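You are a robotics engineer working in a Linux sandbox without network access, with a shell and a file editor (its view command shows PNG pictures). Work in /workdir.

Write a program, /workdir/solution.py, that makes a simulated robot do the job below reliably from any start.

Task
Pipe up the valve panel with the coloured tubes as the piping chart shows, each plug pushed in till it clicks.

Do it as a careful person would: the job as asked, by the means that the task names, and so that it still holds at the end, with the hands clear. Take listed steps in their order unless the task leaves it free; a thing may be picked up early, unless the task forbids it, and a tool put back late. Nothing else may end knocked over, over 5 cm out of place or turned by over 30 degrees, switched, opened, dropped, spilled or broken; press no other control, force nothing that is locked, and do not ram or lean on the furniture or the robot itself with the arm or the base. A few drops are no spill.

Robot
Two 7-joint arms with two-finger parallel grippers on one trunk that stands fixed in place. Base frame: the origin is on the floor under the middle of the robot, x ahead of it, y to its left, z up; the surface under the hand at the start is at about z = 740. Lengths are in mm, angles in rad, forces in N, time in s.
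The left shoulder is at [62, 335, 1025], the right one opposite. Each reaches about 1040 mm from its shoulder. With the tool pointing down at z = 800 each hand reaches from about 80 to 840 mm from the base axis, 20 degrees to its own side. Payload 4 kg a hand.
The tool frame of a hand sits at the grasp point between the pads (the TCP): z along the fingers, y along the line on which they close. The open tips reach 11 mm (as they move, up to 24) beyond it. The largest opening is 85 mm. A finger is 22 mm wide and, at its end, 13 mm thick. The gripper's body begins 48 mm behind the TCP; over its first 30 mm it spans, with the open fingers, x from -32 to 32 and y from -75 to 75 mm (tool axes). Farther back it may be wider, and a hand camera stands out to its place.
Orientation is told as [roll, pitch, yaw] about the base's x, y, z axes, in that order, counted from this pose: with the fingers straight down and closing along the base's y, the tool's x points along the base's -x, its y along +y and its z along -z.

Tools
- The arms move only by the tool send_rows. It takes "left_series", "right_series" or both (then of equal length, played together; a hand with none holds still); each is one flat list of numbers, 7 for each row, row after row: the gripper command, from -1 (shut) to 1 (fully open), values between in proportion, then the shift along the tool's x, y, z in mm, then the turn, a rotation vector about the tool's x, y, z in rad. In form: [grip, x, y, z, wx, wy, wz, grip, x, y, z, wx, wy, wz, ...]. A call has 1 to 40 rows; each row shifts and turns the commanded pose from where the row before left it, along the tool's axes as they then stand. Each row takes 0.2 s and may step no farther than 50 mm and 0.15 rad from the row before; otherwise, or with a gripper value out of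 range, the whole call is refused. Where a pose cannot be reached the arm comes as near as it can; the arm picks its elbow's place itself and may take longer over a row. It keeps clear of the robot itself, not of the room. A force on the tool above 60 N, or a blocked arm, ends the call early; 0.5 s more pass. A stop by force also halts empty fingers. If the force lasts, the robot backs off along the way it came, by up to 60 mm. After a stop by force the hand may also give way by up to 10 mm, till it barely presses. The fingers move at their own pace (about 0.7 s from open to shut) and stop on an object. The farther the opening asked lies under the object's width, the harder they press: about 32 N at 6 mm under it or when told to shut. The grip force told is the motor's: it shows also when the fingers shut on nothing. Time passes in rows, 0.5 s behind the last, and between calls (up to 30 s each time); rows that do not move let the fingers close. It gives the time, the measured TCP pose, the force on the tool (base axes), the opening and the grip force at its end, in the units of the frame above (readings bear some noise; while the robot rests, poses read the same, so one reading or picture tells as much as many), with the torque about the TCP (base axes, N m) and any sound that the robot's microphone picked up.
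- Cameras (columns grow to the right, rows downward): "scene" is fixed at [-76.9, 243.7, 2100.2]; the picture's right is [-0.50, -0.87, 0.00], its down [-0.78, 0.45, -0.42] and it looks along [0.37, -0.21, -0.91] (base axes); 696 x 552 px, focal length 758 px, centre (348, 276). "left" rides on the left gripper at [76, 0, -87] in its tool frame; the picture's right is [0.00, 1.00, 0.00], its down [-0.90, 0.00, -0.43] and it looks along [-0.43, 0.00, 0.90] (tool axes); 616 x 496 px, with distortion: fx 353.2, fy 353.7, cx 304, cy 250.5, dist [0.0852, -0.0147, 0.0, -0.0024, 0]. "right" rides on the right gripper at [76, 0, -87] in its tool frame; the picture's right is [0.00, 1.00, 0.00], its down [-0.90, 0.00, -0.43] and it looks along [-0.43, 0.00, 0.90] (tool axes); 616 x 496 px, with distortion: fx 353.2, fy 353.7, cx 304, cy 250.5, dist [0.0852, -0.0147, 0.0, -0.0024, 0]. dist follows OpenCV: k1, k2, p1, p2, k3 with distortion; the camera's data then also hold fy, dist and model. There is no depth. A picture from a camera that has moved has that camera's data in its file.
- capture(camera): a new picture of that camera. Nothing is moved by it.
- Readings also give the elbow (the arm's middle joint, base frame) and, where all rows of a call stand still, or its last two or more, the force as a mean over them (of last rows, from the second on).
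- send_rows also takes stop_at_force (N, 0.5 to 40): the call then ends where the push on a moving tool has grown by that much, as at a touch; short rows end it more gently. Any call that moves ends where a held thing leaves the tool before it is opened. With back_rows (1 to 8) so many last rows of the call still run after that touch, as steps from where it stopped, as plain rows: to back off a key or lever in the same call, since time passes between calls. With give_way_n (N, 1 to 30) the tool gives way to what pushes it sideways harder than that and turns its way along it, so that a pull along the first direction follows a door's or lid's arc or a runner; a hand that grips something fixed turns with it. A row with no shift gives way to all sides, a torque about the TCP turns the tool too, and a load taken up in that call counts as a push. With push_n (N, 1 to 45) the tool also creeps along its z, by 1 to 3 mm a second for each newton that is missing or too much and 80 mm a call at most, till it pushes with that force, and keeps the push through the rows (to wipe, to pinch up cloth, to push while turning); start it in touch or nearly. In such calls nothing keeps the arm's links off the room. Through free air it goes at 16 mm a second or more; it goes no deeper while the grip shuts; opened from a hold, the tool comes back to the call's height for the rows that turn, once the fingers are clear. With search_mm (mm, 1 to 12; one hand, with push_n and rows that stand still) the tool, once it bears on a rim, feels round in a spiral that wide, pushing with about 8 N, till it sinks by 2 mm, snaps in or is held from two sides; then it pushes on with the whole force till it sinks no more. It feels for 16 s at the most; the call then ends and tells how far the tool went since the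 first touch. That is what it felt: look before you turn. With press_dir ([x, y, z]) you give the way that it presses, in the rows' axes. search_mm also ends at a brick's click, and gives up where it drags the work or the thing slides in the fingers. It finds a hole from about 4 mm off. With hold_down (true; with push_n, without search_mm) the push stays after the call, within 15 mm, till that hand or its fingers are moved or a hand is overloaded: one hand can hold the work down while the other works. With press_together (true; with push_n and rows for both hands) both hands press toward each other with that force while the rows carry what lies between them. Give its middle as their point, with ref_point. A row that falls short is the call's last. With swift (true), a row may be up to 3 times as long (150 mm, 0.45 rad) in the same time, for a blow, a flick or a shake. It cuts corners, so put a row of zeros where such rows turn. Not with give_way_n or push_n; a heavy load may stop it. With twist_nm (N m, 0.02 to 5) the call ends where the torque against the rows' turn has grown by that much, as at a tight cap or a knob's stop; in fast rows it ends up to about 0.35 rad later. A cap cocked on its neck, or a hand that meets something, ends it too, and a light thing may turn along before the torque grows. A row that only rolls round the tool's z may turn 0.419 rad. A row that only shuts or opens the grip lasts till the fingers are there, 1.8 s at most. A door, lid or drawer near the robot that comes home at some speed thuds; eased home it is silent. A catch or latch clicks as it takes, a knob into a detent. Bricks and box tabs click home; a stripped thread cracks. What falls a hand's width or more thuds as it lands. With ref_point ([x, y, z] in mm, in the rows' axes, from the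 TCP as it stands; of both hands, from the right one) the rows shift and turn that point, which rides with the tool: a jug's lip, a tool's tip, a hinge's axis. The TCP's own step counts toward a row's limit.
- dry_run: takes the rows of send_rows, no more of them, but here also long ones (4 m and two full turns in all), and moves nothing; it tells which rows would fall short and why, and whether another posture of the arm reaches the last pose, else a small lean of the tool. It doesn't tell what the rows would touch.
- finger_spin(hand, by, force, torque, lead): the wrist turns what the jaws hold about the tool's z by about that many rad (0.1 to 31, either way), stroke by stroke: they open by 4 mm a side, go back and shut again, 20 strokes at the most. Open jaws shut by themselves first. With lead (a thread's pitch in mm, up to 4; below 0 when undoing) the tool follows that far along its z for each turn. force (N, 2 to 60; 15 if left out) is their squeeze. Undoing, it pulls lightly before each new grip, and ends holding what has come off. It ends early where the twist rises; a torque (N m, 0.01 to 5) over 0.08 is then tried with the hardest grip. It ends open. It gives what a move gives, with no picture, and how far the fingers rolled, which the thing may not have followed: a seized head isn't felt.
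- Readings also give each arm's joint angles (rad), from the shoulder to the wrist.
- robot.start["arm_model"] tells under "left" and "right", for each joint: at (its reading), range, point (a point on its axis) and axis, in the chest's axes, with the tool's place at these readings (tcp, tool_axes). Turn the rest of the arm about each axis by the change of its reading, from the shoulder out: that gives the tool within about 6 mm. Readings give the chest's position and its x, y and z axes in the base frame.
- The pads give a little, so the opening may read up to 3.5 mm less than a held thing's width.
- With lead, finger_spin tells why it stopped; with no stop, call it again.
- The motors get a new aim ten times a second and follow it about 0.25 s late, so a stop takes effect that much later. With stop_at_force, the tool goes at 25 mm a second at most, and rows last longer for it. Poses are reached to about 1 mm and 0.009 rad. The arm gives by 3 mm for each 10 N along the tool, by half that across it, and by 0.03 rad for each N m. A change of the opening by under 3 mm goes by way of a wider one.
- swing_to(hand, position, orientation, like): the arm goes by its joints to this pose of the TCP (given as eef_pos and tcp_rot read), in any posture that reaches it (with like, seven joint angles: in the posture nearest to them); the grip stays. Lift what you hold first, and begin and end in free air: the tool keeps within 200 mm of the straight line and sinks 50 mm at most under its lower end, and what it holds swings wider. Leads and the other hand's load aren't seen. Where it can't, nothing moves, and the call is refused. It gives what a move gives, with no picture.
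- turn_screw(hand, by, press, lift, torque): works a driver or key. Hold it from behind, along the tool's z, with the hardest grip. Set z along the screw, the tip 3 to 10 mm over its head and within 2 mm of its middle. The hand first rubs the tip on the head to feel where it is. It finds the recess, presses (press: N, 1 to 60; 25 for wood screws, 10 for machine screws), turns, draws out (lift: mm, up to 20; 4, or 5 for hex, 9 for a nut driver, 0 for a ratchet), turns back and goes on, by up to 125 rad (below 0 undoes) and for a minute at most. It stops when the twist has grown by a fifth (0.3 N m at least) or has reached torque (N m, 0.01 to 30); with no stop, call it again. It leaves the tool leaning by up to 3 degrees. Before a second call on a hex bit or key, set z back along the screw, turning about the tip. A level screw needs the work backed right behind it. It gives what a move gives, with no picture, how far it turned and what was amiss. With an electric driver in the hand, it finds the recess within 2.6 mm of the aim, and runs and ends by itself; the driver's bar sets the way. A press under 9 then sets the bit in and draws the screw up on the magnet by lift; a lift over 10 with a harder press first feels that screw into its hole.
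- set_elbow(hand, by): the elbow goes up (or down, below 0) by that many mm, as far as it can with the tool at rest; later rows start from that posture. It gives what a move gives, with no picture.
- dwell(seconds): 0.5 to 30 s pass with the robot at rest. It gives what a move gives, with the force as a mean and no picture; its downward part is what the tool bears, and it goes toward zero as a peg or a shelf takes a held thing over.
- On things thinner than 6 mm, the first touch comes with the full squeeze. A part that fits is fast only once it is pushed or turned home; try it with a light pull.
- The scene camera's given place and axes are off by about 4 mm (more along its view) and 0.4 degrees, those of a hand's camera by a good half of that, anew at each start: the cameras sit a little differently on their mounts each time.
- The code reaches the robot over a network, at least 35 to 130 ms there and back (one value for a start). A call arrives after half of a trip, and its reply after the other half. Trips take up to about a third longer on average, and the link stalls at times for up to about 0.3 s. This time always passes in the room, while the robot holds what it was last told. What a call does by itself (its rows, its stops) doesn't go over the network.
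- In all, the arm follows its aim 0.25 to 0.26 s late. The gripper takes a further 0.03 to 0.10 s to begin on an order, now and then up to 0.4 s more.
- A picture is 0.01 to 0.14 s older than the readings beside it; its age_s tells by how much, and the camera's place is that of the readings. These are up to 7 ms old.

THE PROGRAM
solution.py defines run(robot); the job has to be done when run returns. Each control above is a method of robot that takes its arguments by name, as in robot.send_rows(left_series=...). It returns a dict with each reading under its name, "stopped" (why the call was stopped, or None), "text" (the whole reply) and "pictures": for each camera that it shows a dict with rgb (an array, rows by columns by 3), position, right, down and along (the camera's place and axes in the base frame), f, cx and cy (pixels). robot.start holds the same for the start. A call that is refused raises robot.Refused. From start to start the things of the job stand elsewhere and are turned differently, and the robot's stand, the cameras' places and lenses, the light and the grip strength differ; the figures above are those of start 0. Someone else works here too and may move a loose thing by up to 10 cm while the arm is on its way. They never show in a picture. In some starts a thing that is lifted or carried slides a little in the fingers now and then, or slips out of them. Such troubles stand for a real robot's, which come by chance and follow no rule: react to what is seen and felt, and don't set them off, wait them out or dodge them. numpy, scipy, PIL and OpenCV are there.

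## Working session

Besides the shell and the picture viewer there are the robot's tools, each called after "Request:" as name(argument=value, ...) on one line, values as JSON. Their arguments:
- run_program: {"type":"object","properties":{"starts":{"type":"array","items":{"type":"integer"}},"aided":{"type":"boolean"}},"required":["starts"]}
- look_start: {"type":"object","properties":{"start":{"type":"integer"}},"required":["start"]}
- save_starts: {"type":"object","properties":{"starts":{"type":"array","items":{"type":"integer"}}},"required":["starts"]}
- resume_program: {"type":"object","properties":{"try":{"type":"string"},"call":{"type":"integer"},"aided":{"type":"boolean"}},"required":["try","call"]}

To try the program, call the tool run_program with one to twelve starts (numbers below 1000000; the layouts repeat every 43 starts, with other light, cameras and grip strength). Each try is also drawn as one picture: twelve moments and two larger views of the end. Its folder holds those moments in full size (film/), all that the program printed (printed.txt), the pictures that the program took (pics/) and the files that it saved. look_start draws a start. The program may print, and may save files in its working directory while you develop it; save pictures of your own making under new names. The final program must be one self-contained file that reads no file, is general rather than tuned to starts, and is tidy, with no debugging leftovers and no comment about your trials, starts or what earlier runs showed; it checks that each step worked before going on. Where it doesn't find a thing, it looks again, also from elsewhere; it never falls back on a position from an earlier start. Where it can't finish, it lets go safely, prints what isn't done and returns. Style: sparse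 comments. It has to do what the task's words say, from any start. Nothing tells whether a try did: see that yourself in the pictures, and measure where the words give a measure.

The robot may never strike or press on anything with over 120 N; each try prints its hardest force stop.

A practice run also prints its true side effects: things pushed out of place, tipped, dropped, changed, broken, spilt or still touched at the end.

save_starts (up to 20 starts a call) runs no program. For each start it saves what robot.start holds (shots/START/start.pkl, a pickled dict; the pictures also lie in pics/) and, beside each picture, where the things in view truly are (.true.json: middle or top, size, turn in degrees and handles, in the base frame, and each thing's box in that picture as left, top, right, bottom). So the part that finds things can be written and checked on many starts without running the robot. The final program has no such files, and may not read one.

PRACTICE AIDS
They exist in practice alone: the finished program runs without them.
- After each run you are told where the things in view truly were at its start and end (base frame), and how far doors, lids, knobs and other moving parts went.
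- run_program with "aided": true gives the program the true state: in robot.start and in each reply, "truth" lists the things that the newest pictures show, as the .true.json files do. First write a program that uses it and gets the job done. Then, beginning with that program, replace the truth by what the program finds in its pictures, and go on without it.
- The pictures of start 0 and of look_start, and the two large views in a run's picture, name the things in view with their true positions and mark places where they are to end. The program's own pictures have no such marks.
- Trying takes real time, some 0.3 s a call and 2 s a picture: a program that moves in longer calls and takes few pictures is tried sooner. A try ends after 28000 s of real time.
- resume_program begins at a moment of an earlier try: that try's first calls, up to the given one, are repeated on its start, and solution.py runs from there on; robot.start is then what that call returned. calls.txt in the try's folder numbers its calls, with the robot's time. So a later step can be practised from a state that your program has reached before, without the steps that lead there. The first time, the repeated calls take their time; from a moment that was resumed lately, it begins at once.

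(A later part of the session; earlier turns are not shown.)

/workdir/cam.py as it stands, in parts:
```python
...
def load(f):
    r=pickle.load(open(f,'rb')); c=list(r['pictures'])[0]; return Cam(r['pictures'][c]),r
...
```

```bash
cd /workdir && ls && cat cam.py lib0.py kin.py mont.py && cat solution.py
```

```text
cam.py
kin.py
lib0.py
mont.py
pics
runs
shots
solution.py
start0
v
import numpy as np, cv2, pickle
class Cam:
    def __init__(s,p):
        s.rgb=p.get('rgb'); s.o=np.array(p['position'],float)
        M=np.column_stack([p['right'],p['down'],p['along']]); u,_,v=np.linalg.svd(M); s.R=u@v
        s.K=np.array([[p['f'],0,p['cx']],[0,p.get('fy',p['f']),p['cy']],[0,0,1.]]); s.d=np.array(p.get('dist',[0]*5),float)
    def proj(s,P):
        P=np.asarray(P,float); c=(P-s.o)@s.R; x=c[...,0]/c[...,2]; y=c[...,1]/c[...,2]
        r=x*x+y*y; k1,k2,p1,p2,k3=s.d; g=1+r*(k1+r*(k2+r*k3))
        return np.stack([s.K[0,0]*(x*g+2*p1*x*y+p2*(r+2*x*x))+s.K[0,2],s.K[1,1]*(y*g+p1*(r+2*y*y)+2*p2*x*y)+s.K[1,2]],-1)
    def ray(s,uv):
        n=cv2.undistortPoints(np.array(uv,float).reshape(-1,1,2),s.K,s.d).reshape(-1,2)
        d=np.c_[n,np.ones(len(n))]@s.R.T; return d/np.linalg.norm(d,axis=1)[:,None]
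    def onz(s,uv,z):
        d=s.ray(uv); return s.o+d*((z-s.o[2])/d[:,2])[:,None]
def load(f):
    r=pickle.load(open(f,'rb')); c=list(r['pictures'])[0]; return Cam(r['pictures'][c]),r
def tri(cams,uvs):
    A=np.zeros((3,3));b=np.zeros(3)
    for c,uv in zip(cams,uvs):
        d=c.ray(uv)[0]; M=np.eye(3)-np.outer(d,d); A+=M; b+=M@c.o
    return np.linalg.solve(A,b)
def ortho(c,z,x0,x1,y0,y1,k=3):
    X,Y=np.meshgrid(np.arange(x1,x0,-1/k),np.arange(y1,y0,-1/k),indexing='ij')
    uv=c.proj(np.stack([X,Y,X*0+z],-1)).astype(np.float32)
    return cv2.remap(c.rgb,uv[...,0],uv[...,1],cv2.INTER_CUBIC)
import numpy as np, cv2, pickle, time
from scipy.spatial.transform import Rotation as Rot
R0=np.diag([-1.,1,-1])
UP=np.array([0,0,1.])
def rpy2R(r): return Rot.from_euler('xyz',r).as_matrix()@R0
def R2rpy(R): return Rot.from_matrix(R@R0.T).as_euler('xyz')
def rv(v): return Rot.from_rotvec(v).as_matrix()
def lg(R): return Rot.from_matrix(R).as_rotvec()
def unit(v): v=np.asarray(v,float); return v/np.linalg.norm(v)
def frame(z,x):
    z=unit(z); x=np.asarray(x,float); x=unit(x-z*(x@z)); return np.column_stack([x,np.cross(z,x),z])
CAMP=np.array([76,0,-87.]); CAMA=np.arctan2(.43,.903)
def lookfrom(c,t,x):
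    F=frame(np.array(t,float)-c,x); R=F@rv([0,CAMA,0]); return np.array(c,float)-R@CAMP,R
class B:
    def __init__(s,robot,n=0):
        s.r=robot; s.last=robot.start; s.g={h:(1. if s.last[h+'_opening']>84 else -1 if s.last[h+'_grip_force']>5 else s.last[h+'_opening']/42.5-1) for h in('left','right')}; s.n=n
        s.cmd={h:s.pose(h) for h in s.g}
    def pose(s,h): return np.array(s.last[h+'_eef_pos']),rpy2R(s.last[h+'_tcp_rot'])
    def rows(s,p0,Ra,p1,Rb,g,v=40,w=0.12):
        dv=Rot.from_matrix(Ra.T@Rb).as_rotvec()
        n=int(max(1,np.ceil(np.linalg.norm(p1-p0)/v),np.ceil(np.linalg.norm(dv)/w)))
        out=[]
        for i in range(n):
            Ri=Ra@rv(dv*i/n)
            out.append([g,*(Ri.T@(p1-p0)/n),*(dv/n)])
        return out
    def send(s,h,rows,**k):
        for i in range(0,len(rows),40):
            s.last=s.r.send_rows(**{h+'_series':[float(x) for r in rows[i:i+40] for x in r]},**k)
            if s.last['stopped']: break
        return s.last
    def show(s,h):
        L=s.last; p,R=s.pose(h)
        print(f"t={L['clock']:.1f} {h[0]}",L[h+'_eef_pos'],'err',np.round(p-s.cmd[h][0],1),np.round(lg(R@s.cmd[h][1].T),3),'F',L[h+'_wrist_force'],'T',L[h+'_wrist_torque'],'open',L[h+'_opening'],L[h+'_grip_force'],'q',np.round(L[h+'_joint angles'],2).tolist(),L['stopped'] or '',[l for l in L['text'].split('\n') if not l.startswith(('left','right','chest','clock','stopped'))])
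    def go(s,h,p=None,R=None,g=None,v=40,w=0.12,**k):
        p0,Ra=s.cmd[h]
        if g is not None: s.g[h]=g
        p1=p0 if p is None else np.array(p,float); Rb=Ra if R is None else R
        s.send(h,s.rows(p0,Ra,p1,Rb,s.g[h],v,w),**k)
        s.cmd[h]=(p1,Rb); s.show(h)
        if s.last['stopped'] or k.get('push_n'): s.cmd[h]=s.pose(h)
        return s.last
    def swing(s,h,p,R,like=None):
        k={} if like is None else {'like':[float(x) for x in like]}
        s.last=s.r.swing_to(hand=h,position=[float(x) for x in p],orientation=[float(x) for x in R2rpy(R)],**k)
        s.cmd[h]=(np.array(p,float),R); s.show(h)
    def grip(s,h,mm):
        s.g[h]=max(-1,mm/42.5-1)
        s.send(h,[[s.g[h],0,0,0,0,0,0]]); s.show(h)
    def cap(s,c,tag=''):
        r=s.r.capture(camera=c); s.n+=1
        pic=r['pictures'][c]
        pickle.dump(dict(r,state={k:v for k,v in s.last.items() if k not in('pictures','truth')},cmd=s.cmd),open(f'c{s.n:02d}_{c}{tag}.pkl','wb'))
        cv2.imwrite(f'c{s.n:02d}_{c}{tag}.png',pic['rgb'][...,::-1])
        print('pic',s.n,c)
        return r
def skew(a): return np.array([[0,-a[2],a[1]],[a[2],0,-a[0]],[-a[1],a[0],0]])
def wrap(a): return (a+np.pi)%(2*np.pi)-np.pi
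def rz(a):
    c,s,o=np.cos(a),np.sin(a),np.zeros_like(a); return np.moveaxis(np.array([[c,-s,o],[s,c,o],[o,o,o+1]]),(0,1),(-2,-1))
def ry(a):
    c,s,o=np.cos(a),np.sin(a),np.zeros_like(a); return np.moveaxis(np.array([[c,o,s],[o,o+1,o],[-s,o,c]]),(0,1),(-2,-1))
class Kin:
    SW=np.radians(np.arange(-60,61,6.))
    def __init__(s,m,chest):
        s.at=np.array(m['at']); s.lo,s.hi=np.array(m['range']).T
        s.pt=np.array(m['point'])+chest; s.ax=np.array([unit(a) for a in m['axis']])
        s.tcp=np.array(m['tcp'])+chest; s.R=np.array(m['tool_axes']).T
        s.K=[skew(a) for a in s.ax]; s.K2=[k@k for k in s.K]
        t,s.R0,P,A=s.fk(np.zeros(7))
        s.sign=np.sign([A[i,2-i%2] for i in range(7)])
        s.S=np.r_[P[0,:2],P[1,2]]; s.L1=P[3,2]-P[1,2]; s.L2=P[5,2]-P[3,2]; s.L3=t[2]-P[5,2]
    def fk(s,q):
        R=np.eye(3); t=np.zeros(3); P=np.zeros((7,3)); A=np.zeros((7,3))
        for i in range(7):
            P[i]=R@s.pt[i]+t; A[i]=R@s.ax[i]; d=q[i]-s.at[i]
            R=R@(np.eye(3)+np.sin(d)*s.K[i]+(1-np.cos(d))*s.K2[i]); t=P[i]-R@s.pt[i]
        return R@s.tcp+t,R@s.R0 if False else R@s.R,P,A
    def postures(s,p,R):
        w=p-R[:,2]*s.L3-s.S; d=np.linalg.norm(w); n=len(s.SW)
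        c4=(d*d-s.L1**2-s.L2**2)/(2*s.L1*s.L2)
        if abs(c4)>.985: return np.zeros((2*n,7)),np.full(2*n,np.inf)
        u=w/d; v=unit(UP-u*u[2]); al=(d*d+s.L1**2-s.L2**2)/(2*d)
        E=u*al+np.sqrt(s.L1**2-al*al)*(np.outer(np.cos(s.SW),v)+np.outer(np.sin(s.SW),np.cross(u,v)))
        q1=np.arctan2(E[:,1],E[:,0]); q2=np.arccos(E[:,2]/s.L1)
        M=rz(q1)@ry(q2); f=np.einsum('nji,nj->ni',M,w-E)
        q3=np.arctan2(f[:,1],f[:,0]); q4=np.full(n,np.arccos(c4))
        W=np.swapaxes(M@rz(q3)@ry(q4),1,2)@R@s.R0.T
        q5=np.arctan2(W[:,1,2],W[:,0,2]); q6=np.arccos(W[:,2,2].clip(-1,1)); q7=np.arctan2(W[:,2,1],-W[:,2,0])
        Q=wrap(np.vstack([np.c_[q1,q2,q3,q4,q5,q6,q7],np.c_[q1,q2,q3,q4,q5+np.pi,-q6,q7+np.pi]])*s.sign)
        m=np.minimum(Q-s.lo,s.hi-Q).min(1)
        cost=np.tile(s.SW**2,2)+8*np.maximum(0,.4-m)**2+8*np.maximum(0,.35-abs(Q[:,5]))**2
        return Q,np.where(m>.06,cost,np.inf)
    def track(s,poses,q0=None):
        Qs=[];back=[]
        for i,(p,R) in enumerate(poses):
            Q,c=s.postures(p,R)
            if i==0: tot=c if q0 is None else np.where(abs(Q-q0).max(1)<.9,((Q-q0)**2).sum(1),np.inf)
            else:
                D=Q[:,None]-Qs[-1][None]
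                T=np.where(abs(D).max(2)<.9,(D**2).sum(2),np.inf)+tot
                back.append(T.argmin(1)); tot=T.min(1)+c*(1 if i==len(poses)-1 else .2)
            Qs.append(Q)
        k=tot.argmin(); cost=tot[k]
        if not np.isfinite(cost): return None,cost
        path=[Qs[-1][k]]
        for Q,b in zip(Qs[-2::-1],back[::-1]): k=b[k]; path.append(Q[k])
        return path[::-1],cost
def between(a,b,v=60,w=.25):
    dv=lg(a[1].T@b[1]); n=int(max(1,np.ceil(np.linalg.norm(b[0]-a[0])/v),np.ceil(np.linalg.norm(dv)/w)))
    return [(a[0]+(b[0]-a[0])*i/n,a[1]@rv(dv*i/n)) for i in range(1,n+1)]
def leaning(az,tilt):
    "tool pointing to azimuth az, tilt>0: camera under, tilt<0: camera on top; az is the direction opposite the camera"
    return rz(np.array(az))@ry(np.array(-tilt))@R0
def hop(b,K,h,poses,q0='now',every=2):
    q=np.array(b.last[h+'_joint angles']) if q0=='now' else None
    path,c=K[h].track([b.cmd[h]]+poses if q is not None else poses,q)
    print('hop cost',c)
    if q is not None: path=path[1:]
    for i,((p,R),qq) in enumerate(zip(poses,path)):
        if i==len(poses)-1 or i%every==every-1: b.swing(h,p,R,qq)
def sweep(p0,az0,t0,p1,az1,t1):
    n=int(max(2,abs(az1-az0)/.25,abs(t1-t0)/.25,np.linalg.norm(p1-p0)/60))
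    return [(p0+(p1-p0)*i/n,leaning(az0+(az1-az0)*i/n,t0+(t1-t0)*i/n)) for i in range(1,n+1)]
def follow(b,h,poses,v=40,w=.12,dry=False):
    rows=[];cur=b.cmd[h]
    for P in poses: rows+=b.rows(*cur,*P,b.g[h],v,w); cur=P
    if dry:
        rows=[];cur=b.cmd[h]
        for P in poses: rows+=b.rows(*cur,*P,b.g[h],1e3,3); cur=P
        r=b.r.dry_run(**{h+'_series':[float(x) for r in rows for x in r]}); print('DRY',{k:v for k,v in r.items()}); return
    b.send(h,rows); b.cmd[h]=cur; b.show(h)
import cv2,numpy as np,sys
def mont(ims,cols,out,scale=1):
    h=max(i.shape[0] for i in ims);w=max(i.shape[1] for i in ims)
    rows=(len(ims)+cols-1)//cols
    M=np.zeros((rows*h,cols*w,3),np.uint8)
    for k,i in enumerate(ims):
        if i.ndim==2: i=cv2.cvtColor(i,cv2.COLOR_GRAY2BGR)
        M[k//cols*h:k//cols*h+i.shape[0],k%cols*w:k%cols*w+i.shape[1]]=i
    if scale!=1: M=cv2.resize(M,None,fx=scale,fy=scale,interpolation=cv2.INTER_CUBIC if scale>1 else cv2.INTER_AREA)
    cv2.imwrite(out,M)
if __name__=='__main__':
    mont([cv2.imread(f) for f in sys.argv[4:]],int(sys.argv[2]),sys.argv[1],float(sys.argv[3]))
import numpy as np, cv2, pickle, time
from scipy.spatial.transform import Rotation as Rot
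R0=np.diag([-1.,1,-1])
UP=np.array([0,0,1.])
def rpy2R(r): return Rot.from_euler('xyz',r).as_matrix()@R0
def R2rpy(R): return Rot.from_matrix(R@R0.T).as_euler('xyz')
def rv(v): return Rot.from_rotvec(v).as_matrix()
def lg(R): return Rot.from_matrix(R).as_rotvec()
def unit(v): v=np.asarray(v,float); return v/np.linalg.norm(v)
def frame(z,x):
    z=unit(z); x=np.asarray(x,float); x=unit(x-z*(x@z)); return np.column_stack([x,np.cross(z,x),z])
CAMP=np.array([76,0,-87.]); CAMA=np.arctan2(.43,.903)
def lookfrom(c,t,x):
    F=frame(np.array(t,float)-c,x); R=F@rv([0,CAMA,0]); return np.array(c,float)-R@CAMP,R
class B:
    def __init__(s,robot,n=0):
        s.r=robot; s.last=robot.start; s.g={h:(1. if s.last[h+'_opening']>84 else -1 if s.last[h+'_grip_force']>5 else s.last[h+'_opening']/42.5-1) for h in('left','right')}; s.n=n
        s.cmd={h:s.pose(h) for h in s.g}
    def pose(s,h): return np.array(s.last[h+'_eef_pos']),rpy2R(s.last[h+'_tcp_rot'])
    def rows(s,p0,Ra,p1,Rb,g,v=40,w=0.12):
        dv=Rot.from_matrix(Ra.T@Rb).as_rotvec()
        n=int(max(1,np.ceil(np.linalg.norm(p1-p0)/v),np.ceil(np.linalg.norm(dv)/w)))
        out=[]
        for i in range(n):
            Ri=Ra@rv(dv*i/n)
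            out.append([g,*(Ri.T@(p1-p0)/n),*(dv/n)])
        return out
    def send(s,h,rows,**k):
        for i in range(0,len(rows),40):
            s.last=s.r.send_rows(**{h+'_series':[float(x) for r in rows[i:i+40] for x in r]},**k)
            if s.last['stopped']: break
        return s.last
    def show(s,h):
        L=s.last; p,R=s.pose(h)
        print(f"t={L['clock']:.1f} {h[0]}",L[h+'_eef_pos'],'err',np.round(p-s.cmd[h][0],1),np.round(lg(R@s.cmd[h][1].T),3),'F',L[h+'_wrist_force'],'T',L[h+'_wrist_torque'],'open',L[h+'_opening'],L[h+'_grip_force'],'q',np.round(L[h+'_joint angles'],2).tolist(),L['stopped'] or '',[l for l in L['text'].split('\n') if not l.startswith(('left','right','chest','clock','stopped'))])
    def go(s,h,p=None,R=None,g=None,v=40,w=0.12,**k):
        p0,Ra=s.cmd[h]
        if g is not None: s.g[h]=g
        p1=p0 if p is None else np.array(p,float); Rb=Ra if R is None else R
        s.send(h,s.rows(p0,Ra,p1,Rb,s.g[h],v,w),**k)
        s.cmd[h]=(p1,Rb); s.show(h)
        if s.last['stopped'] or k.get('push_n'): s.cmd[h]=s.pose(h)
        return s.last
    def swing(s,h,p,R,like=None):
        k={} if like is None else {'like':[float(x) for x in like]}
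        s.last=s.r.swing_to(hand=h,position=[float(x) for x in p],orientation=[float(x) for x in R2rpy(R)],**k)
        s.cmd[h]=(np.array(p,float),R); s.show(h)
    def grip(s,h,mm):
        s.g[h]=max(-1,mm/42.5-1)
        s.send(h,[[s.g[h],0,0,0,0,0,0]]); s.show(h)
    def cap(s,c,tag=''):
        r=s.r.capture(camera=c); s.n+=1
        pic=r['pictures'][c]
        pickle.dump(dict(r,state={k:v for k,v in s.last.items() if k not in('pictures','truth')},cmd=s.cmd),open(f'c{s.n:02d}_{c}{tag}.pkl','wb'))
        cv2.imwrite(f'c{s.n:02d}_{c}{tag}.png',pic['rgb'][...,::-1])
        print('pic',s.n,c)
        return r
def skew(a): return np.array([[0,-a[2],a[1]],[a[2],0,-a[0]],[-a[1],a[0],0]])
def wrap(a): return (a+np.pi)%(2*np.pi)-np.pi
def rz(a):
    c,s,o=np.cos(a),np.sin(a),np.zeros_like(a); return np.moveaxis(np.array([[c,-s,o],[s,c,o],[o,o,o+1]]),(0,1),(-2,-1))
def ry(a):
    c,s,o=np.cos(a),np.sin(a),np.zeros_like(a); return np.moveaxis(np.array([[c,o,s],[o,o+1,o],[-s,o,c]]),(0,1),(-2,-1))
class Kin:
    SW=np.radians(np.arange(-60,61,6.))
    def __init__(s,m,chest):
        s.at=np.array(m['at']); s.lo,s.hi=np.array(m['range']).T
        s.pt=np.array(m['point'])+chest; s.ax=np.array([unit(a) for a in m['axis']])
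        s.tcp=np.array(m['tcp'])+chest; s.R=np.array(m['tool_axes']).T
        s.K=[skew(a) for a in s.ax]; s.K2=[k@k for k in s.K]
        t,s.R0,P,A=s.fk(np.zeros(7))
        s.sign=np.sign([A[i,2-i%2] for i in range(7)])
        s.S=np.r_[P[0,:2],P[1,2]]; s.L1=P[3,2]-P[1,2]; s.L2=P[5,2]-P[3,2]; s.L3=t[2]-P[5,2]
    def fk(s,q):
        R=np.eye(3); t=np.zeros(3); P=np.zeros((7,3)); A=np.zeros((7,3))
        for i in range(7):
            P[i]=R@s.pt[i]+t; A[i]=R@s.ax[i]; d=q[i]-s.at[i]
            R=R@(np.eye(3)+np.sin(d)*s.K[i]+(1-np.cos(d))*s.K2[i]); t=P[i]-R@s.pt[i]
        return R@s.tcp+t,R@s.R0 if False else R@s.R,P,A
    def postures(s,p,R):
        w=p-R[:,2]*s.L3-s.S; d=np.linalg.norm(w); n=len(s.SW)
        c4=(d*d-s.L1**2-s.L2**2)/(2*s.L1*s.L2)
        if abs(c4)>.985: return np.zeros((2*n,7)),np.full(2*n,np.inf)
        u=w/d; v=unit(UP-u*u[2]); al=(d*d+s.L1**2-s.L2**2)/(2*d)
        E=u*al+np.sqrt(s.L1**2-al*al)*(np.outer(np.cos(s.SW),v)+np.outer(np.sin(s.SW),np.cross(u,v)))
        q1=np.arctan2(E[:,1],E[:,0]); q2=np.arccos(E[:,2]/s.L1)
        M=rz(q1)@ry(q2); f=np.einsum('nji,nj->ni',M,w-E)
        q3=np.arctan2(f[:,1],f[:,0]); q4=np.full(n,np.arccos(c4))
        W=np.swapaxes(M@rz(q3)@ry(q4),1,2)@R@s.R0.T
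        q5=np.arctan2(W[:,1,2],W[:,0,2]); q6=np.arccos(W[:,2,2].clip(-1,1)); q7=np.arctan2(W[:,2,1],-W[:,2,0])
        Q=wrap(np.vstack([np.c_[q1,q2,q3,q4,q5,q6,q7],np.c_[q1,q2,q3,q4,q5+np.pi,-q6,q7+np.pi]])*s.sign)
        m=np.minimum(Q-s.lo,s.hi-Q).min(1)
        cost=np.tile(s.SW**2,2)+8*np.maximum(0,.4-m)**2+8*np.maximum(0,.35-abs(Q[:,5]))**2
        return Q,np.where(m>.06,cost,np.inf)
    def track(s,poses,q0=None):
        Qs=[];back=[]
        for i,(p,R) in enumerate(poses):
            Q,c=s.postures(p,R)
            if i==0: tot=c if q0 is None else np.where(abs(Q-q0).max(1)<.9,((Q-q0)**2).sum(1),np.inf)
            else:
                D=Q[:,None]-Qs[-1][None]
                T=np.where(abs(D).max(2)<.9,(D**2).sum(2),np.inf)+tot
                back.append(T.argmin(1)); tot=T.min(1)+c*(1 if i==len(poses)-1 else .2)
            Qs.append(Q)
        k=tot.argmin(); cost=tot[k]
        if not np.isfinite(cost): return None,cost
        path=[Qs[-1][k]]
        for Q,b in zip(Qs[-2::-1],back[::-1]): k=b[k]; path.append(Q[k])
        return path[::-1],cost
def between(a,b,v=60,w=.25):
    dv=lg(a[1].T@b[1]); n=int(max(1,np.ceil(np.linalg.norm(b[0]-a[0])/v),np.ceil(np.linalg.norm(dv)/w)))
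    return [(a[0]+(b[0]-a[0])*i/n,a[1]@rv(dv*i/n)) for i in range(1,n+1)]
def leaning(az,tilt):
    "tool pointing to azimuth az, tilt>0: camera under, tilt<0: camera on top; az is the direction opposite the camera"
    return rz(np.array(az))@ry(np.array(-tilt))@R0
def hop(b,K,h,poses,q0='now',every=2):
    q=np.array(b.last[h+'_joint angles']) if q0=='now' else None
    path,c=K[h].track([b.cmd[h]]+poses if q is not None else poses,q)
    print('hop cost',c)
    if q is not None: path=path[1:]
    for i,((p,R),qq) in enumerate(zip(poses,path)):
        if i==len(poses)-1 or i%every==every-1: b.swing(h,p,R,qq)
def sweep(p0,az0,t0,p1,az1,t1):
    n=int(max(2,abs(az1-az0)/.25,abs(t1-t0)/.25,np.linalg.norm(p1-p0)/60))
    return [(p0+(p1-p0)*i/n,leaning(az0+(az1-az0)*i/n,t0+(t1-t0)*i/n)) for i in range(1,n+1)]
def follow(b,h,poses,v=40,w=.12,dry=False):
    rows=[];cur=b.cmd[h]
    for P in poses: rows+=b.rows(*cur,*P,b.g[h],v,w); cur=P
    if dry:
        rows=[];cur=b.cmd[h]
        for P in poses: rows+=b.rows(*cur,*P,b.g[h],1e3,3); cur=P
        r=b.r.dry_run(**{h+'_series':[float(x) for r in rows for x in r]}); print('DRY',{k:v for k,v in r.items()}); return
    b.send(h,rows); b.cmd[h]=cur; b.show(h)
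def held(b,h,r):
    p,R=b.pose(h)
    P=[t for t in r['truth'] if 'plug' in t['name']]
    t=min(P,key=lambda t:np.linalg.norm(t['centre']-p))
    print('HELD',b.n,t['name'],np.round(R.T@(t['centre']-p),1),t['tilt'],t['centre'],b.last[h+'_opening'],b.last[h+'_grip_force'])
def run(robot):
    b=B(robot); m=robot.start['arm_model']; K={h:Kin(m[h],np.array([0,0,1025.])) for h in m}
    h='left'
    b.go('right',[380,-380,1100],rpy2R([0,0,-.6]))
    b.go(h,[450,0,1100],rpy2R([0,0,0])); b.cap(h,'_s')
    b.go(h,[570,0,1000]); b.cap(h,'_s')
    b.go(h,[560,-60,1000],leaning(-.1,.6)); b.cap(h,'_s')
    b.go(h,[400,-100,1000],leaning(-.1,0)); b.cap(h,'_s')
    b.go(h,[400,120,1000],leaning(-.1,0)); r=b.cap(h,'_s')
    b.grip(h,24)
    th=np.radians(45); t0=th-np.pi/2
    az=-.1; used=[]
    for rep in range(3):
        tubes=[t for t in r['truth'] if 'tube' in t['name'] and t['name'] not in used]
        plugs=[t for t in r['truth'] if 'plug' in t['name']]
        cand=[]
        for t in tubes:
            C=np.array(t['corners']); e0=C[C[:,1].argmax()]; e1=C[C[:,1].argmin()]; a=unit(e1-e0)
            if np.linalg.norm(e1-e0)<240: continue
            cand.append((abs(e1[0]-400),t['name'],e1+a*(18.5+1.5),a))
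        if not cand: break
        _,name,c,a=min(cand,key=lambda x:x[0]); used.append(name); a[2]=0; c[2]=746.5
        print('PICK',name,c,a)
        azp=np.arctan2(-a[1],-a[0])-2*np.pi
        R=leaning(azp,t0); corner=c-a*8; corner[2]=740; p=corner-R@np.array([-11,0,24.])
        follow(b,h,sweep(b.cmd[h][0],az,0,p+UP*170,azp,t0*.5)+sweep(p+UP*170,azp,t0*.5,p+UP*50,azp,t0)); b.cap(h,'_a')
        b.go(h,p+UP*8,R)
        b.go(h,p-UP*4,v=3,stop_at_force=2)
        b.go(h,b.cmd[h][0]+UP*.5)
        b.grip(h,0); p=b.pose(h)[0]; held(b,h,b.cap(h,'_g'))
        b.go(h,p+UP*60,v=15); held(b,h,b.cap(h,'_g'))
        top=np.array([p[0],p[1]+150,980.]); az1=np.radians(-45)-2*np.pi
        follow(b,h,sweep(p+UP*60,azp,t0,top,az1,th)); held(b,h,b.cap(h,'_g'))
        b.go(h,top+[60,0,-70]); held(b,h,b.cap(h,'_g'))
        b.go(h,top+[0,0,0]); held(b,h,b.cap(h,'_g'))
        follow(b,h,sweep(top,az1,th,p+UP*60,azp,t0)); b.go(h,p+UP*2,v=15); held(b,h,b.cap(h,'_g'))
        b.grip(h,24); b.go(h,p+UP*150)
        az=-2*np.pi+1.5
        follow(b,h,sweep(p+UP*150,azp,t0,np.array([400,0,1050.]),az,0)); r=b.cap(h,'_e')
```

View /workdir/start0/pics/000_scene.png

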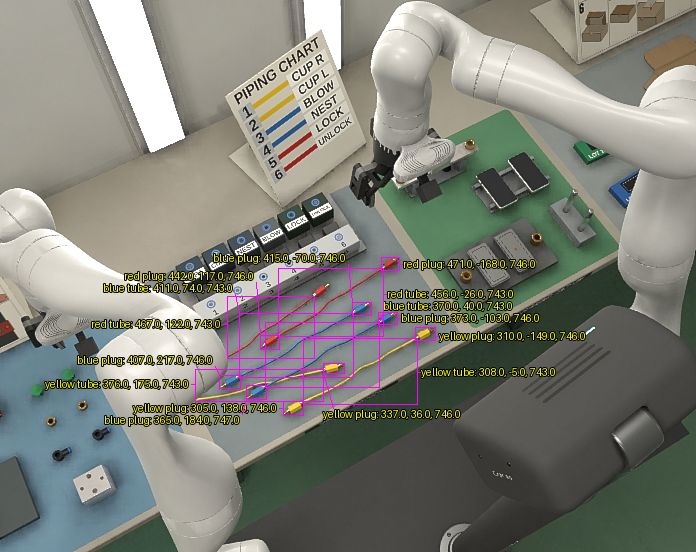

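```bash
cd /workdir && ls runs runs/012_start1 | head -120 && python3 mont.py v/a.png 3 1 runs/012_start1/c01_left_s.png runs/012_start1/c02_left_s.png runs/012_start1/c03_left_s.png runs/012_start1/c04_left_s.png runs/012_start1/c05_left_s.png runs/012_start13/c24_left_g.png; nproc; free -g
```

```text
runs:
003_start0
004_start0
005_start0
006_start0
007_start0
008_start0
009_start0
010_start0
011_start0
012_start1
012_start10
012_start11
012_start13
012_start2
012_start3
012_start4
012_start5
012_start6
012_start7
012_start8
012_start9

runs/012_start1:
c01_left_s.pkl
c01_left_s.png
c02_left_s.pkl
c02_left_s.png
c03_left_s.pkl
c03_left_s.png
c04_left_s.pkl
c04_left_s.png
c05_left_s.pkl
c05_left_s.png
c06_left_a.pkl
c06_left_a.png
c07_left_g.pkl
c07_left_g.png
c08_left_g.pkl
c08_left_g.png
c09_left_g.pkl
c09_left_g.png
c10_left_g.pkl
c10_left_g.png
c11_left_g.pkl
c11_left_g.png
c12_left_g.pkl
c12_left_g.png
c13_left_e.pkl
c13_left_e.png
c14_left_a.pkl
c14_left_a.png
c15_left_g.pkl
c15_left_g.png
c16_left_g.pkl
c16_left_g.png
c17_left_g.pkl
c17_left_g.png
c18_left_g.pkl
c18_left_g.png
c19_left_g.pkl
c19_left_g.png
c20_left_g.pkl
c20_left_g.png
c21_left_e.pkl
c21_left_e.png
c22_left_a.pkl
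c22_left_a.png
c23_left_g.pkl
c23_left_g.png
c24_left_g.pkl
c24_left_g.png
c25_left_g.pkl
c25_left_g.png
c26_left_g.pkl
c26_left_g.png
c27_left_g.pkl
c27_left_g.png
c28_left_g.pkl
c28_left_g.png
c29_left_e.pkl
c29_left_e.png
calls.txt
film
film.png
pics
printed.txt
solution.py
2
               total        used        free      shared  buff/cache   available
Mem:               3           0           3           0           0           3
Swap:              0           0           0
```

View /workdir/v/a.png

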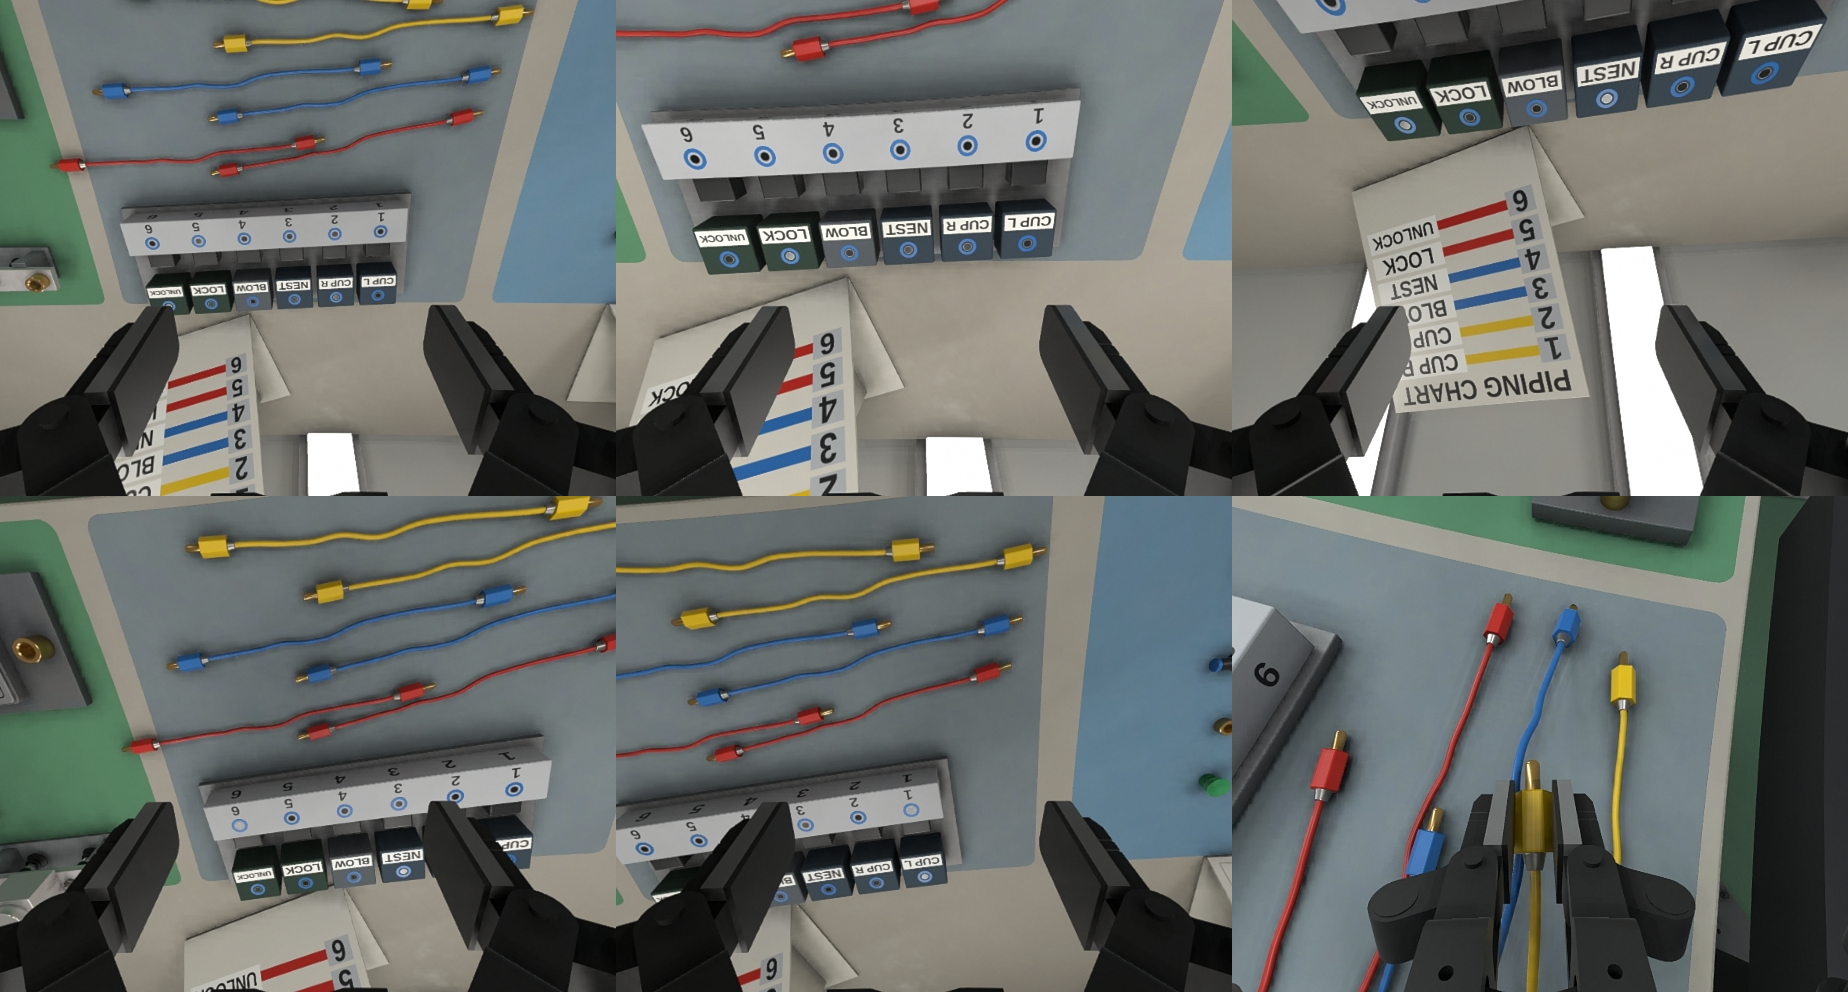

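```bash
cd /workdir && python3 mont.py v/a.png 4 .8 runs/012_start{2,3,4,5,6,7,8,9,10,11,13,1}/c04_left_s.png; python3 mont.py v/b.png 4 .8 runs/012_start{2,3,4,5,6,7,8,9,10,11,13,1}/c02_left_s.png; cat runs/012_start1/calls.txt | head -20; python3 - <<'E'
import pickle,json
r=pickle.load(open('runs/012_start1/c01_left_s.pkl','rb'))
for t in r['truth']: print(t)
print(r.keys()); print({k:v for k,v in r['pictures']['left'].items() if k!='rgb'}); print(r['state'])
E
```

```text
1 1.8 s send_rows
2 3.2 s send_rows
3 3.2 s capture
4 4.6 s send_rows
5 4.7 s capture
6 6.5 s send_rows
7 6.5 s capture
8 8.3 s send_rows
9 8.4 s capture
10 10.3 s send_rows
11 10.4 s capture
12 11.8 s send_rows
13 16.3 s send_rows
14 17.1 s send_rows
15 17.1 s capture
16 18.1 s send_rows
17 19.5 s send_rows
18 20.2 s send_rows
19 21.2 s send_rows
20 21.2 s capture
{'name': 'yellow tube', 'centre': [305.0, -20.0, 743.0], 'corners': [[308.0, 105.0, 746.0], [302.0, -145.0, 746.0], [302.0, -145.0, 746.0], [308.0, 105.0, 746.0]], 'top_z': 747.0}
{'name': 'yellow plug', 'centre': [308.0, 123.0, 746.0], 'size': [13.0, 15.0, 41.0], 'yaw': -109.0, 'tilt': 90, 'foot_top_z': [740.0, 753.0]}
{'name': 'yellow plug', 'centre': [301.0, -164.0, 746.0], 'size': [13.0, 15.0, 41.0], 'yaw': -122.0, 'tilt': 90, 'foot_top_z': [740.0, 753.0]}
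{'name': 'yellow tube', 'centre': [333.0, 72.0, 743.0], 'corners': [[324.0, 196.0, 746.0], [343.0, -53.0, 746.0], [343.0, -53.0, 746.0], [324.0, 196.0, 746.0]], 'top_z': 747.0}
{'name': 'yellow plug', 'centre': [323.0, 215.0, 746.0], 'size': [13.0, 15.0, 41.0], 'yaw': -103.0, 'tilt': 90, 'foot_top_z': [740.0, 753.0]}
{'name': 'yellow plug', 'centre': [344.0, -71.0, 746.0], 'size': [13.0, 15.0, 41.0], 'yaw': -116.0, 'tilt': 90, 'foot_top_z': [740.0, 753.0]}
{'name': 'blue tube', 'centre': [378.0, -64.0, 743.0], 'corners': [[366.0, 60.0, 746.0], [390.0, -188.0, 746.0], [390.0, -188.0, 746.0], [366.0, 60.0, 746.0]], 'top_z': 747.0}
{'name': 'blue plug', 'centre': [365.0, 79.0, 746.0], 'size': [13.0, 15.0, 41.0], 'yaw': -124.0, 'tilt': 90, 'foot_top_z': [740.0, 753.0]}
{'name': 'blue plug', 'centre': [391.0, -207.0, 746.0], 'size': [13.0, 15.0, 41.0], 'yaw': -62.0, 'tilt': 90, 'foot_top_z': [740.0, 753.0]}
{'name': 'blue tube', 'centre': [395.0, 55.0, 743.0], 'corners': [[377.0, 179.0, 746.0], [412.0, -69.0, 746.0], [412.0, -69.0, 746.0], [377.0, 179.0, 746.0]], 'top_z': 747.0}
{'name': 'blue plug', 'centre': [374.0, 197.0, 746.0], 'size': [13.0, 15.0, 41.0], 'yaw': -121.0, 'tilt': 90, 'foot_top_z': [740.0, 753.0]}
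{'name': 'blue plug', 'centre': [415.0, -87.0, 746.0], 'size': [13.0, 15.0, 41.0], 'yaw': -59.0, 'tilt': 90, 'foot_top_z': [740.0, 753.0]}
{'name': 'red tube', 'centre': [461.0, -134.0, 743.0], 'corners': [[446.0, -9.0, 746.0], [471.0, -258.0, 746.0], [471.0, -258.0, 746.0], [446.0, -9.0, 746.0]], 'top_z': 747.0}
{'name': 'red plug', 'centre': [442.0, 9.0, 746.0], 'size': [13.0, 15.0, 41.0], 'yaw': -147.0, 'tilt': 90, 'foot_top_z': [740.0, 753.0]}
{'name': 'red plug', 'centre': [473.0, -277.0, 746.0], 'size': [13.0, 15.0, 41.0], 'yaw': -162.0, 'tilt': 90, 'foot_top_z': [740.0, 753.0]}
{'name': 'red tube', 'centre': [447.0, 49.0, 743.0], 'corners': [[420.0, 170.0, 746.0], [473.0, -74.0, 746.0], [473.0, -74.0, 746.0], [420.0, 170.0, 746.0]], 'top_z': 747.0}
dict_keys(['stopped', 'text', 'taken', 'truth', 'pictures', 'state', 'cmd'])
{'position': array([3.7560e+02, 6.0000e-01, 1.1872e+03]), 'right': array([-2.0e-04,  1.0e+00,  1.7e-03]), 'down': array([ 9.034e-01, -5.000e-04,  4.288e-01]), 'along': array([ 0.4288,  0.0016, -0.9034]), 'f': 353.2, 'cx': 304.0, 'cy': 250.5, 'fy': 353.7, 'dist': array([ 0.0852, -0.0147,  0.    , -0.0024,  0.    ]), 'model': 'radial', 'age_s': 0.052}
{'stopped': None, 'text': "clock: 3.2\nleft_eef_pos: [452.4, 0.8, 1099.6]\nleft_tcp_rot: [0.003, 0.003, 0.0]\nleft_wrist_force: [0.1, -0.5, 0.1]\nleft_wrist_torque: [-0.02, 0.05, 0.02]\nleft_opening: 85.0\nleft_grip_force: 0.1\nleft_joint angles: [0.3, 0.614, -0.859, 1.016, 0.456, 1.684, 2.136]\nleft_elbow: [290.5, 265.7, 1372.5]\nright_eef_pos: [380.4, -379.5, 1098.3]\nright_tcp_rot: [-0.001, 0.002, -0.598]\nright_wrist_force: [0.0, -0.9, -0.7]\nright_wrist_torque: [0.01, -0.01, 0.02]\nright_opening: 85.1\nright_grip_force: 0.0\nright_joint angles: [-1.187, 0.124, -1.148, 1.634, 0.113, 1.459, 2.574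]\nright_elbow: [69.0, -377.6, 1444.2]\nleft joints allow a turn about the tool's z of: [1.047, -5.585]\nchest position: [-0.1, 0.7, 1025.5]\nchest axes: [[1.0, 0.0, -0.0001], [0.0, 1.0, 0.0], [0.0001, 0.0, 1.0]]", 'clock': 3.2, 'left_eef_pos': [452.4, 0.8, 1099.6], 'left_tcp_rot': [0.003, 0.003, 0.0], 'left_wrist_force': [0.1, -0.5, 0.1], 'left_wrist_torque': [-0.02, 0.05, 0.02], 'left_opening': 85.0, 'left_grip_force': 0.1, 'left_joint angles': [0.3, 0.614, -0.859, 1.016, 0.456, 1.684, 2.136], 'left_elbow': [290.5, 265.7, 1372.5], 'right_eef_pos': [380.4, -379.5, 1098.3], 'right_tcp_rot': [-0.001, 0.002, -0.598], 'right_wrist_force': [0.0, -0.9, -0.7], 'right_wrist_torque': [0.01, -0.01, 0.02], 'right_opening': 85.1, 'right_grip_force': 0.0, 'right_joint angles': [-1.187, 0.124, -1.148, 1.634, 0.113, 1.459, 2.574], 'right_elbow': [69.0, -377.6, 1444.2], "left joints allow a turn about the tool's z of": [1.047, -5.585], 'chest position': [-0.1, 0.7, 1025.5], 'chest axes': [[1.0, 0.0, -0.0001], [0.0, 1.0, 0.0], [0.0001, 0.0, 1.0]]}
```

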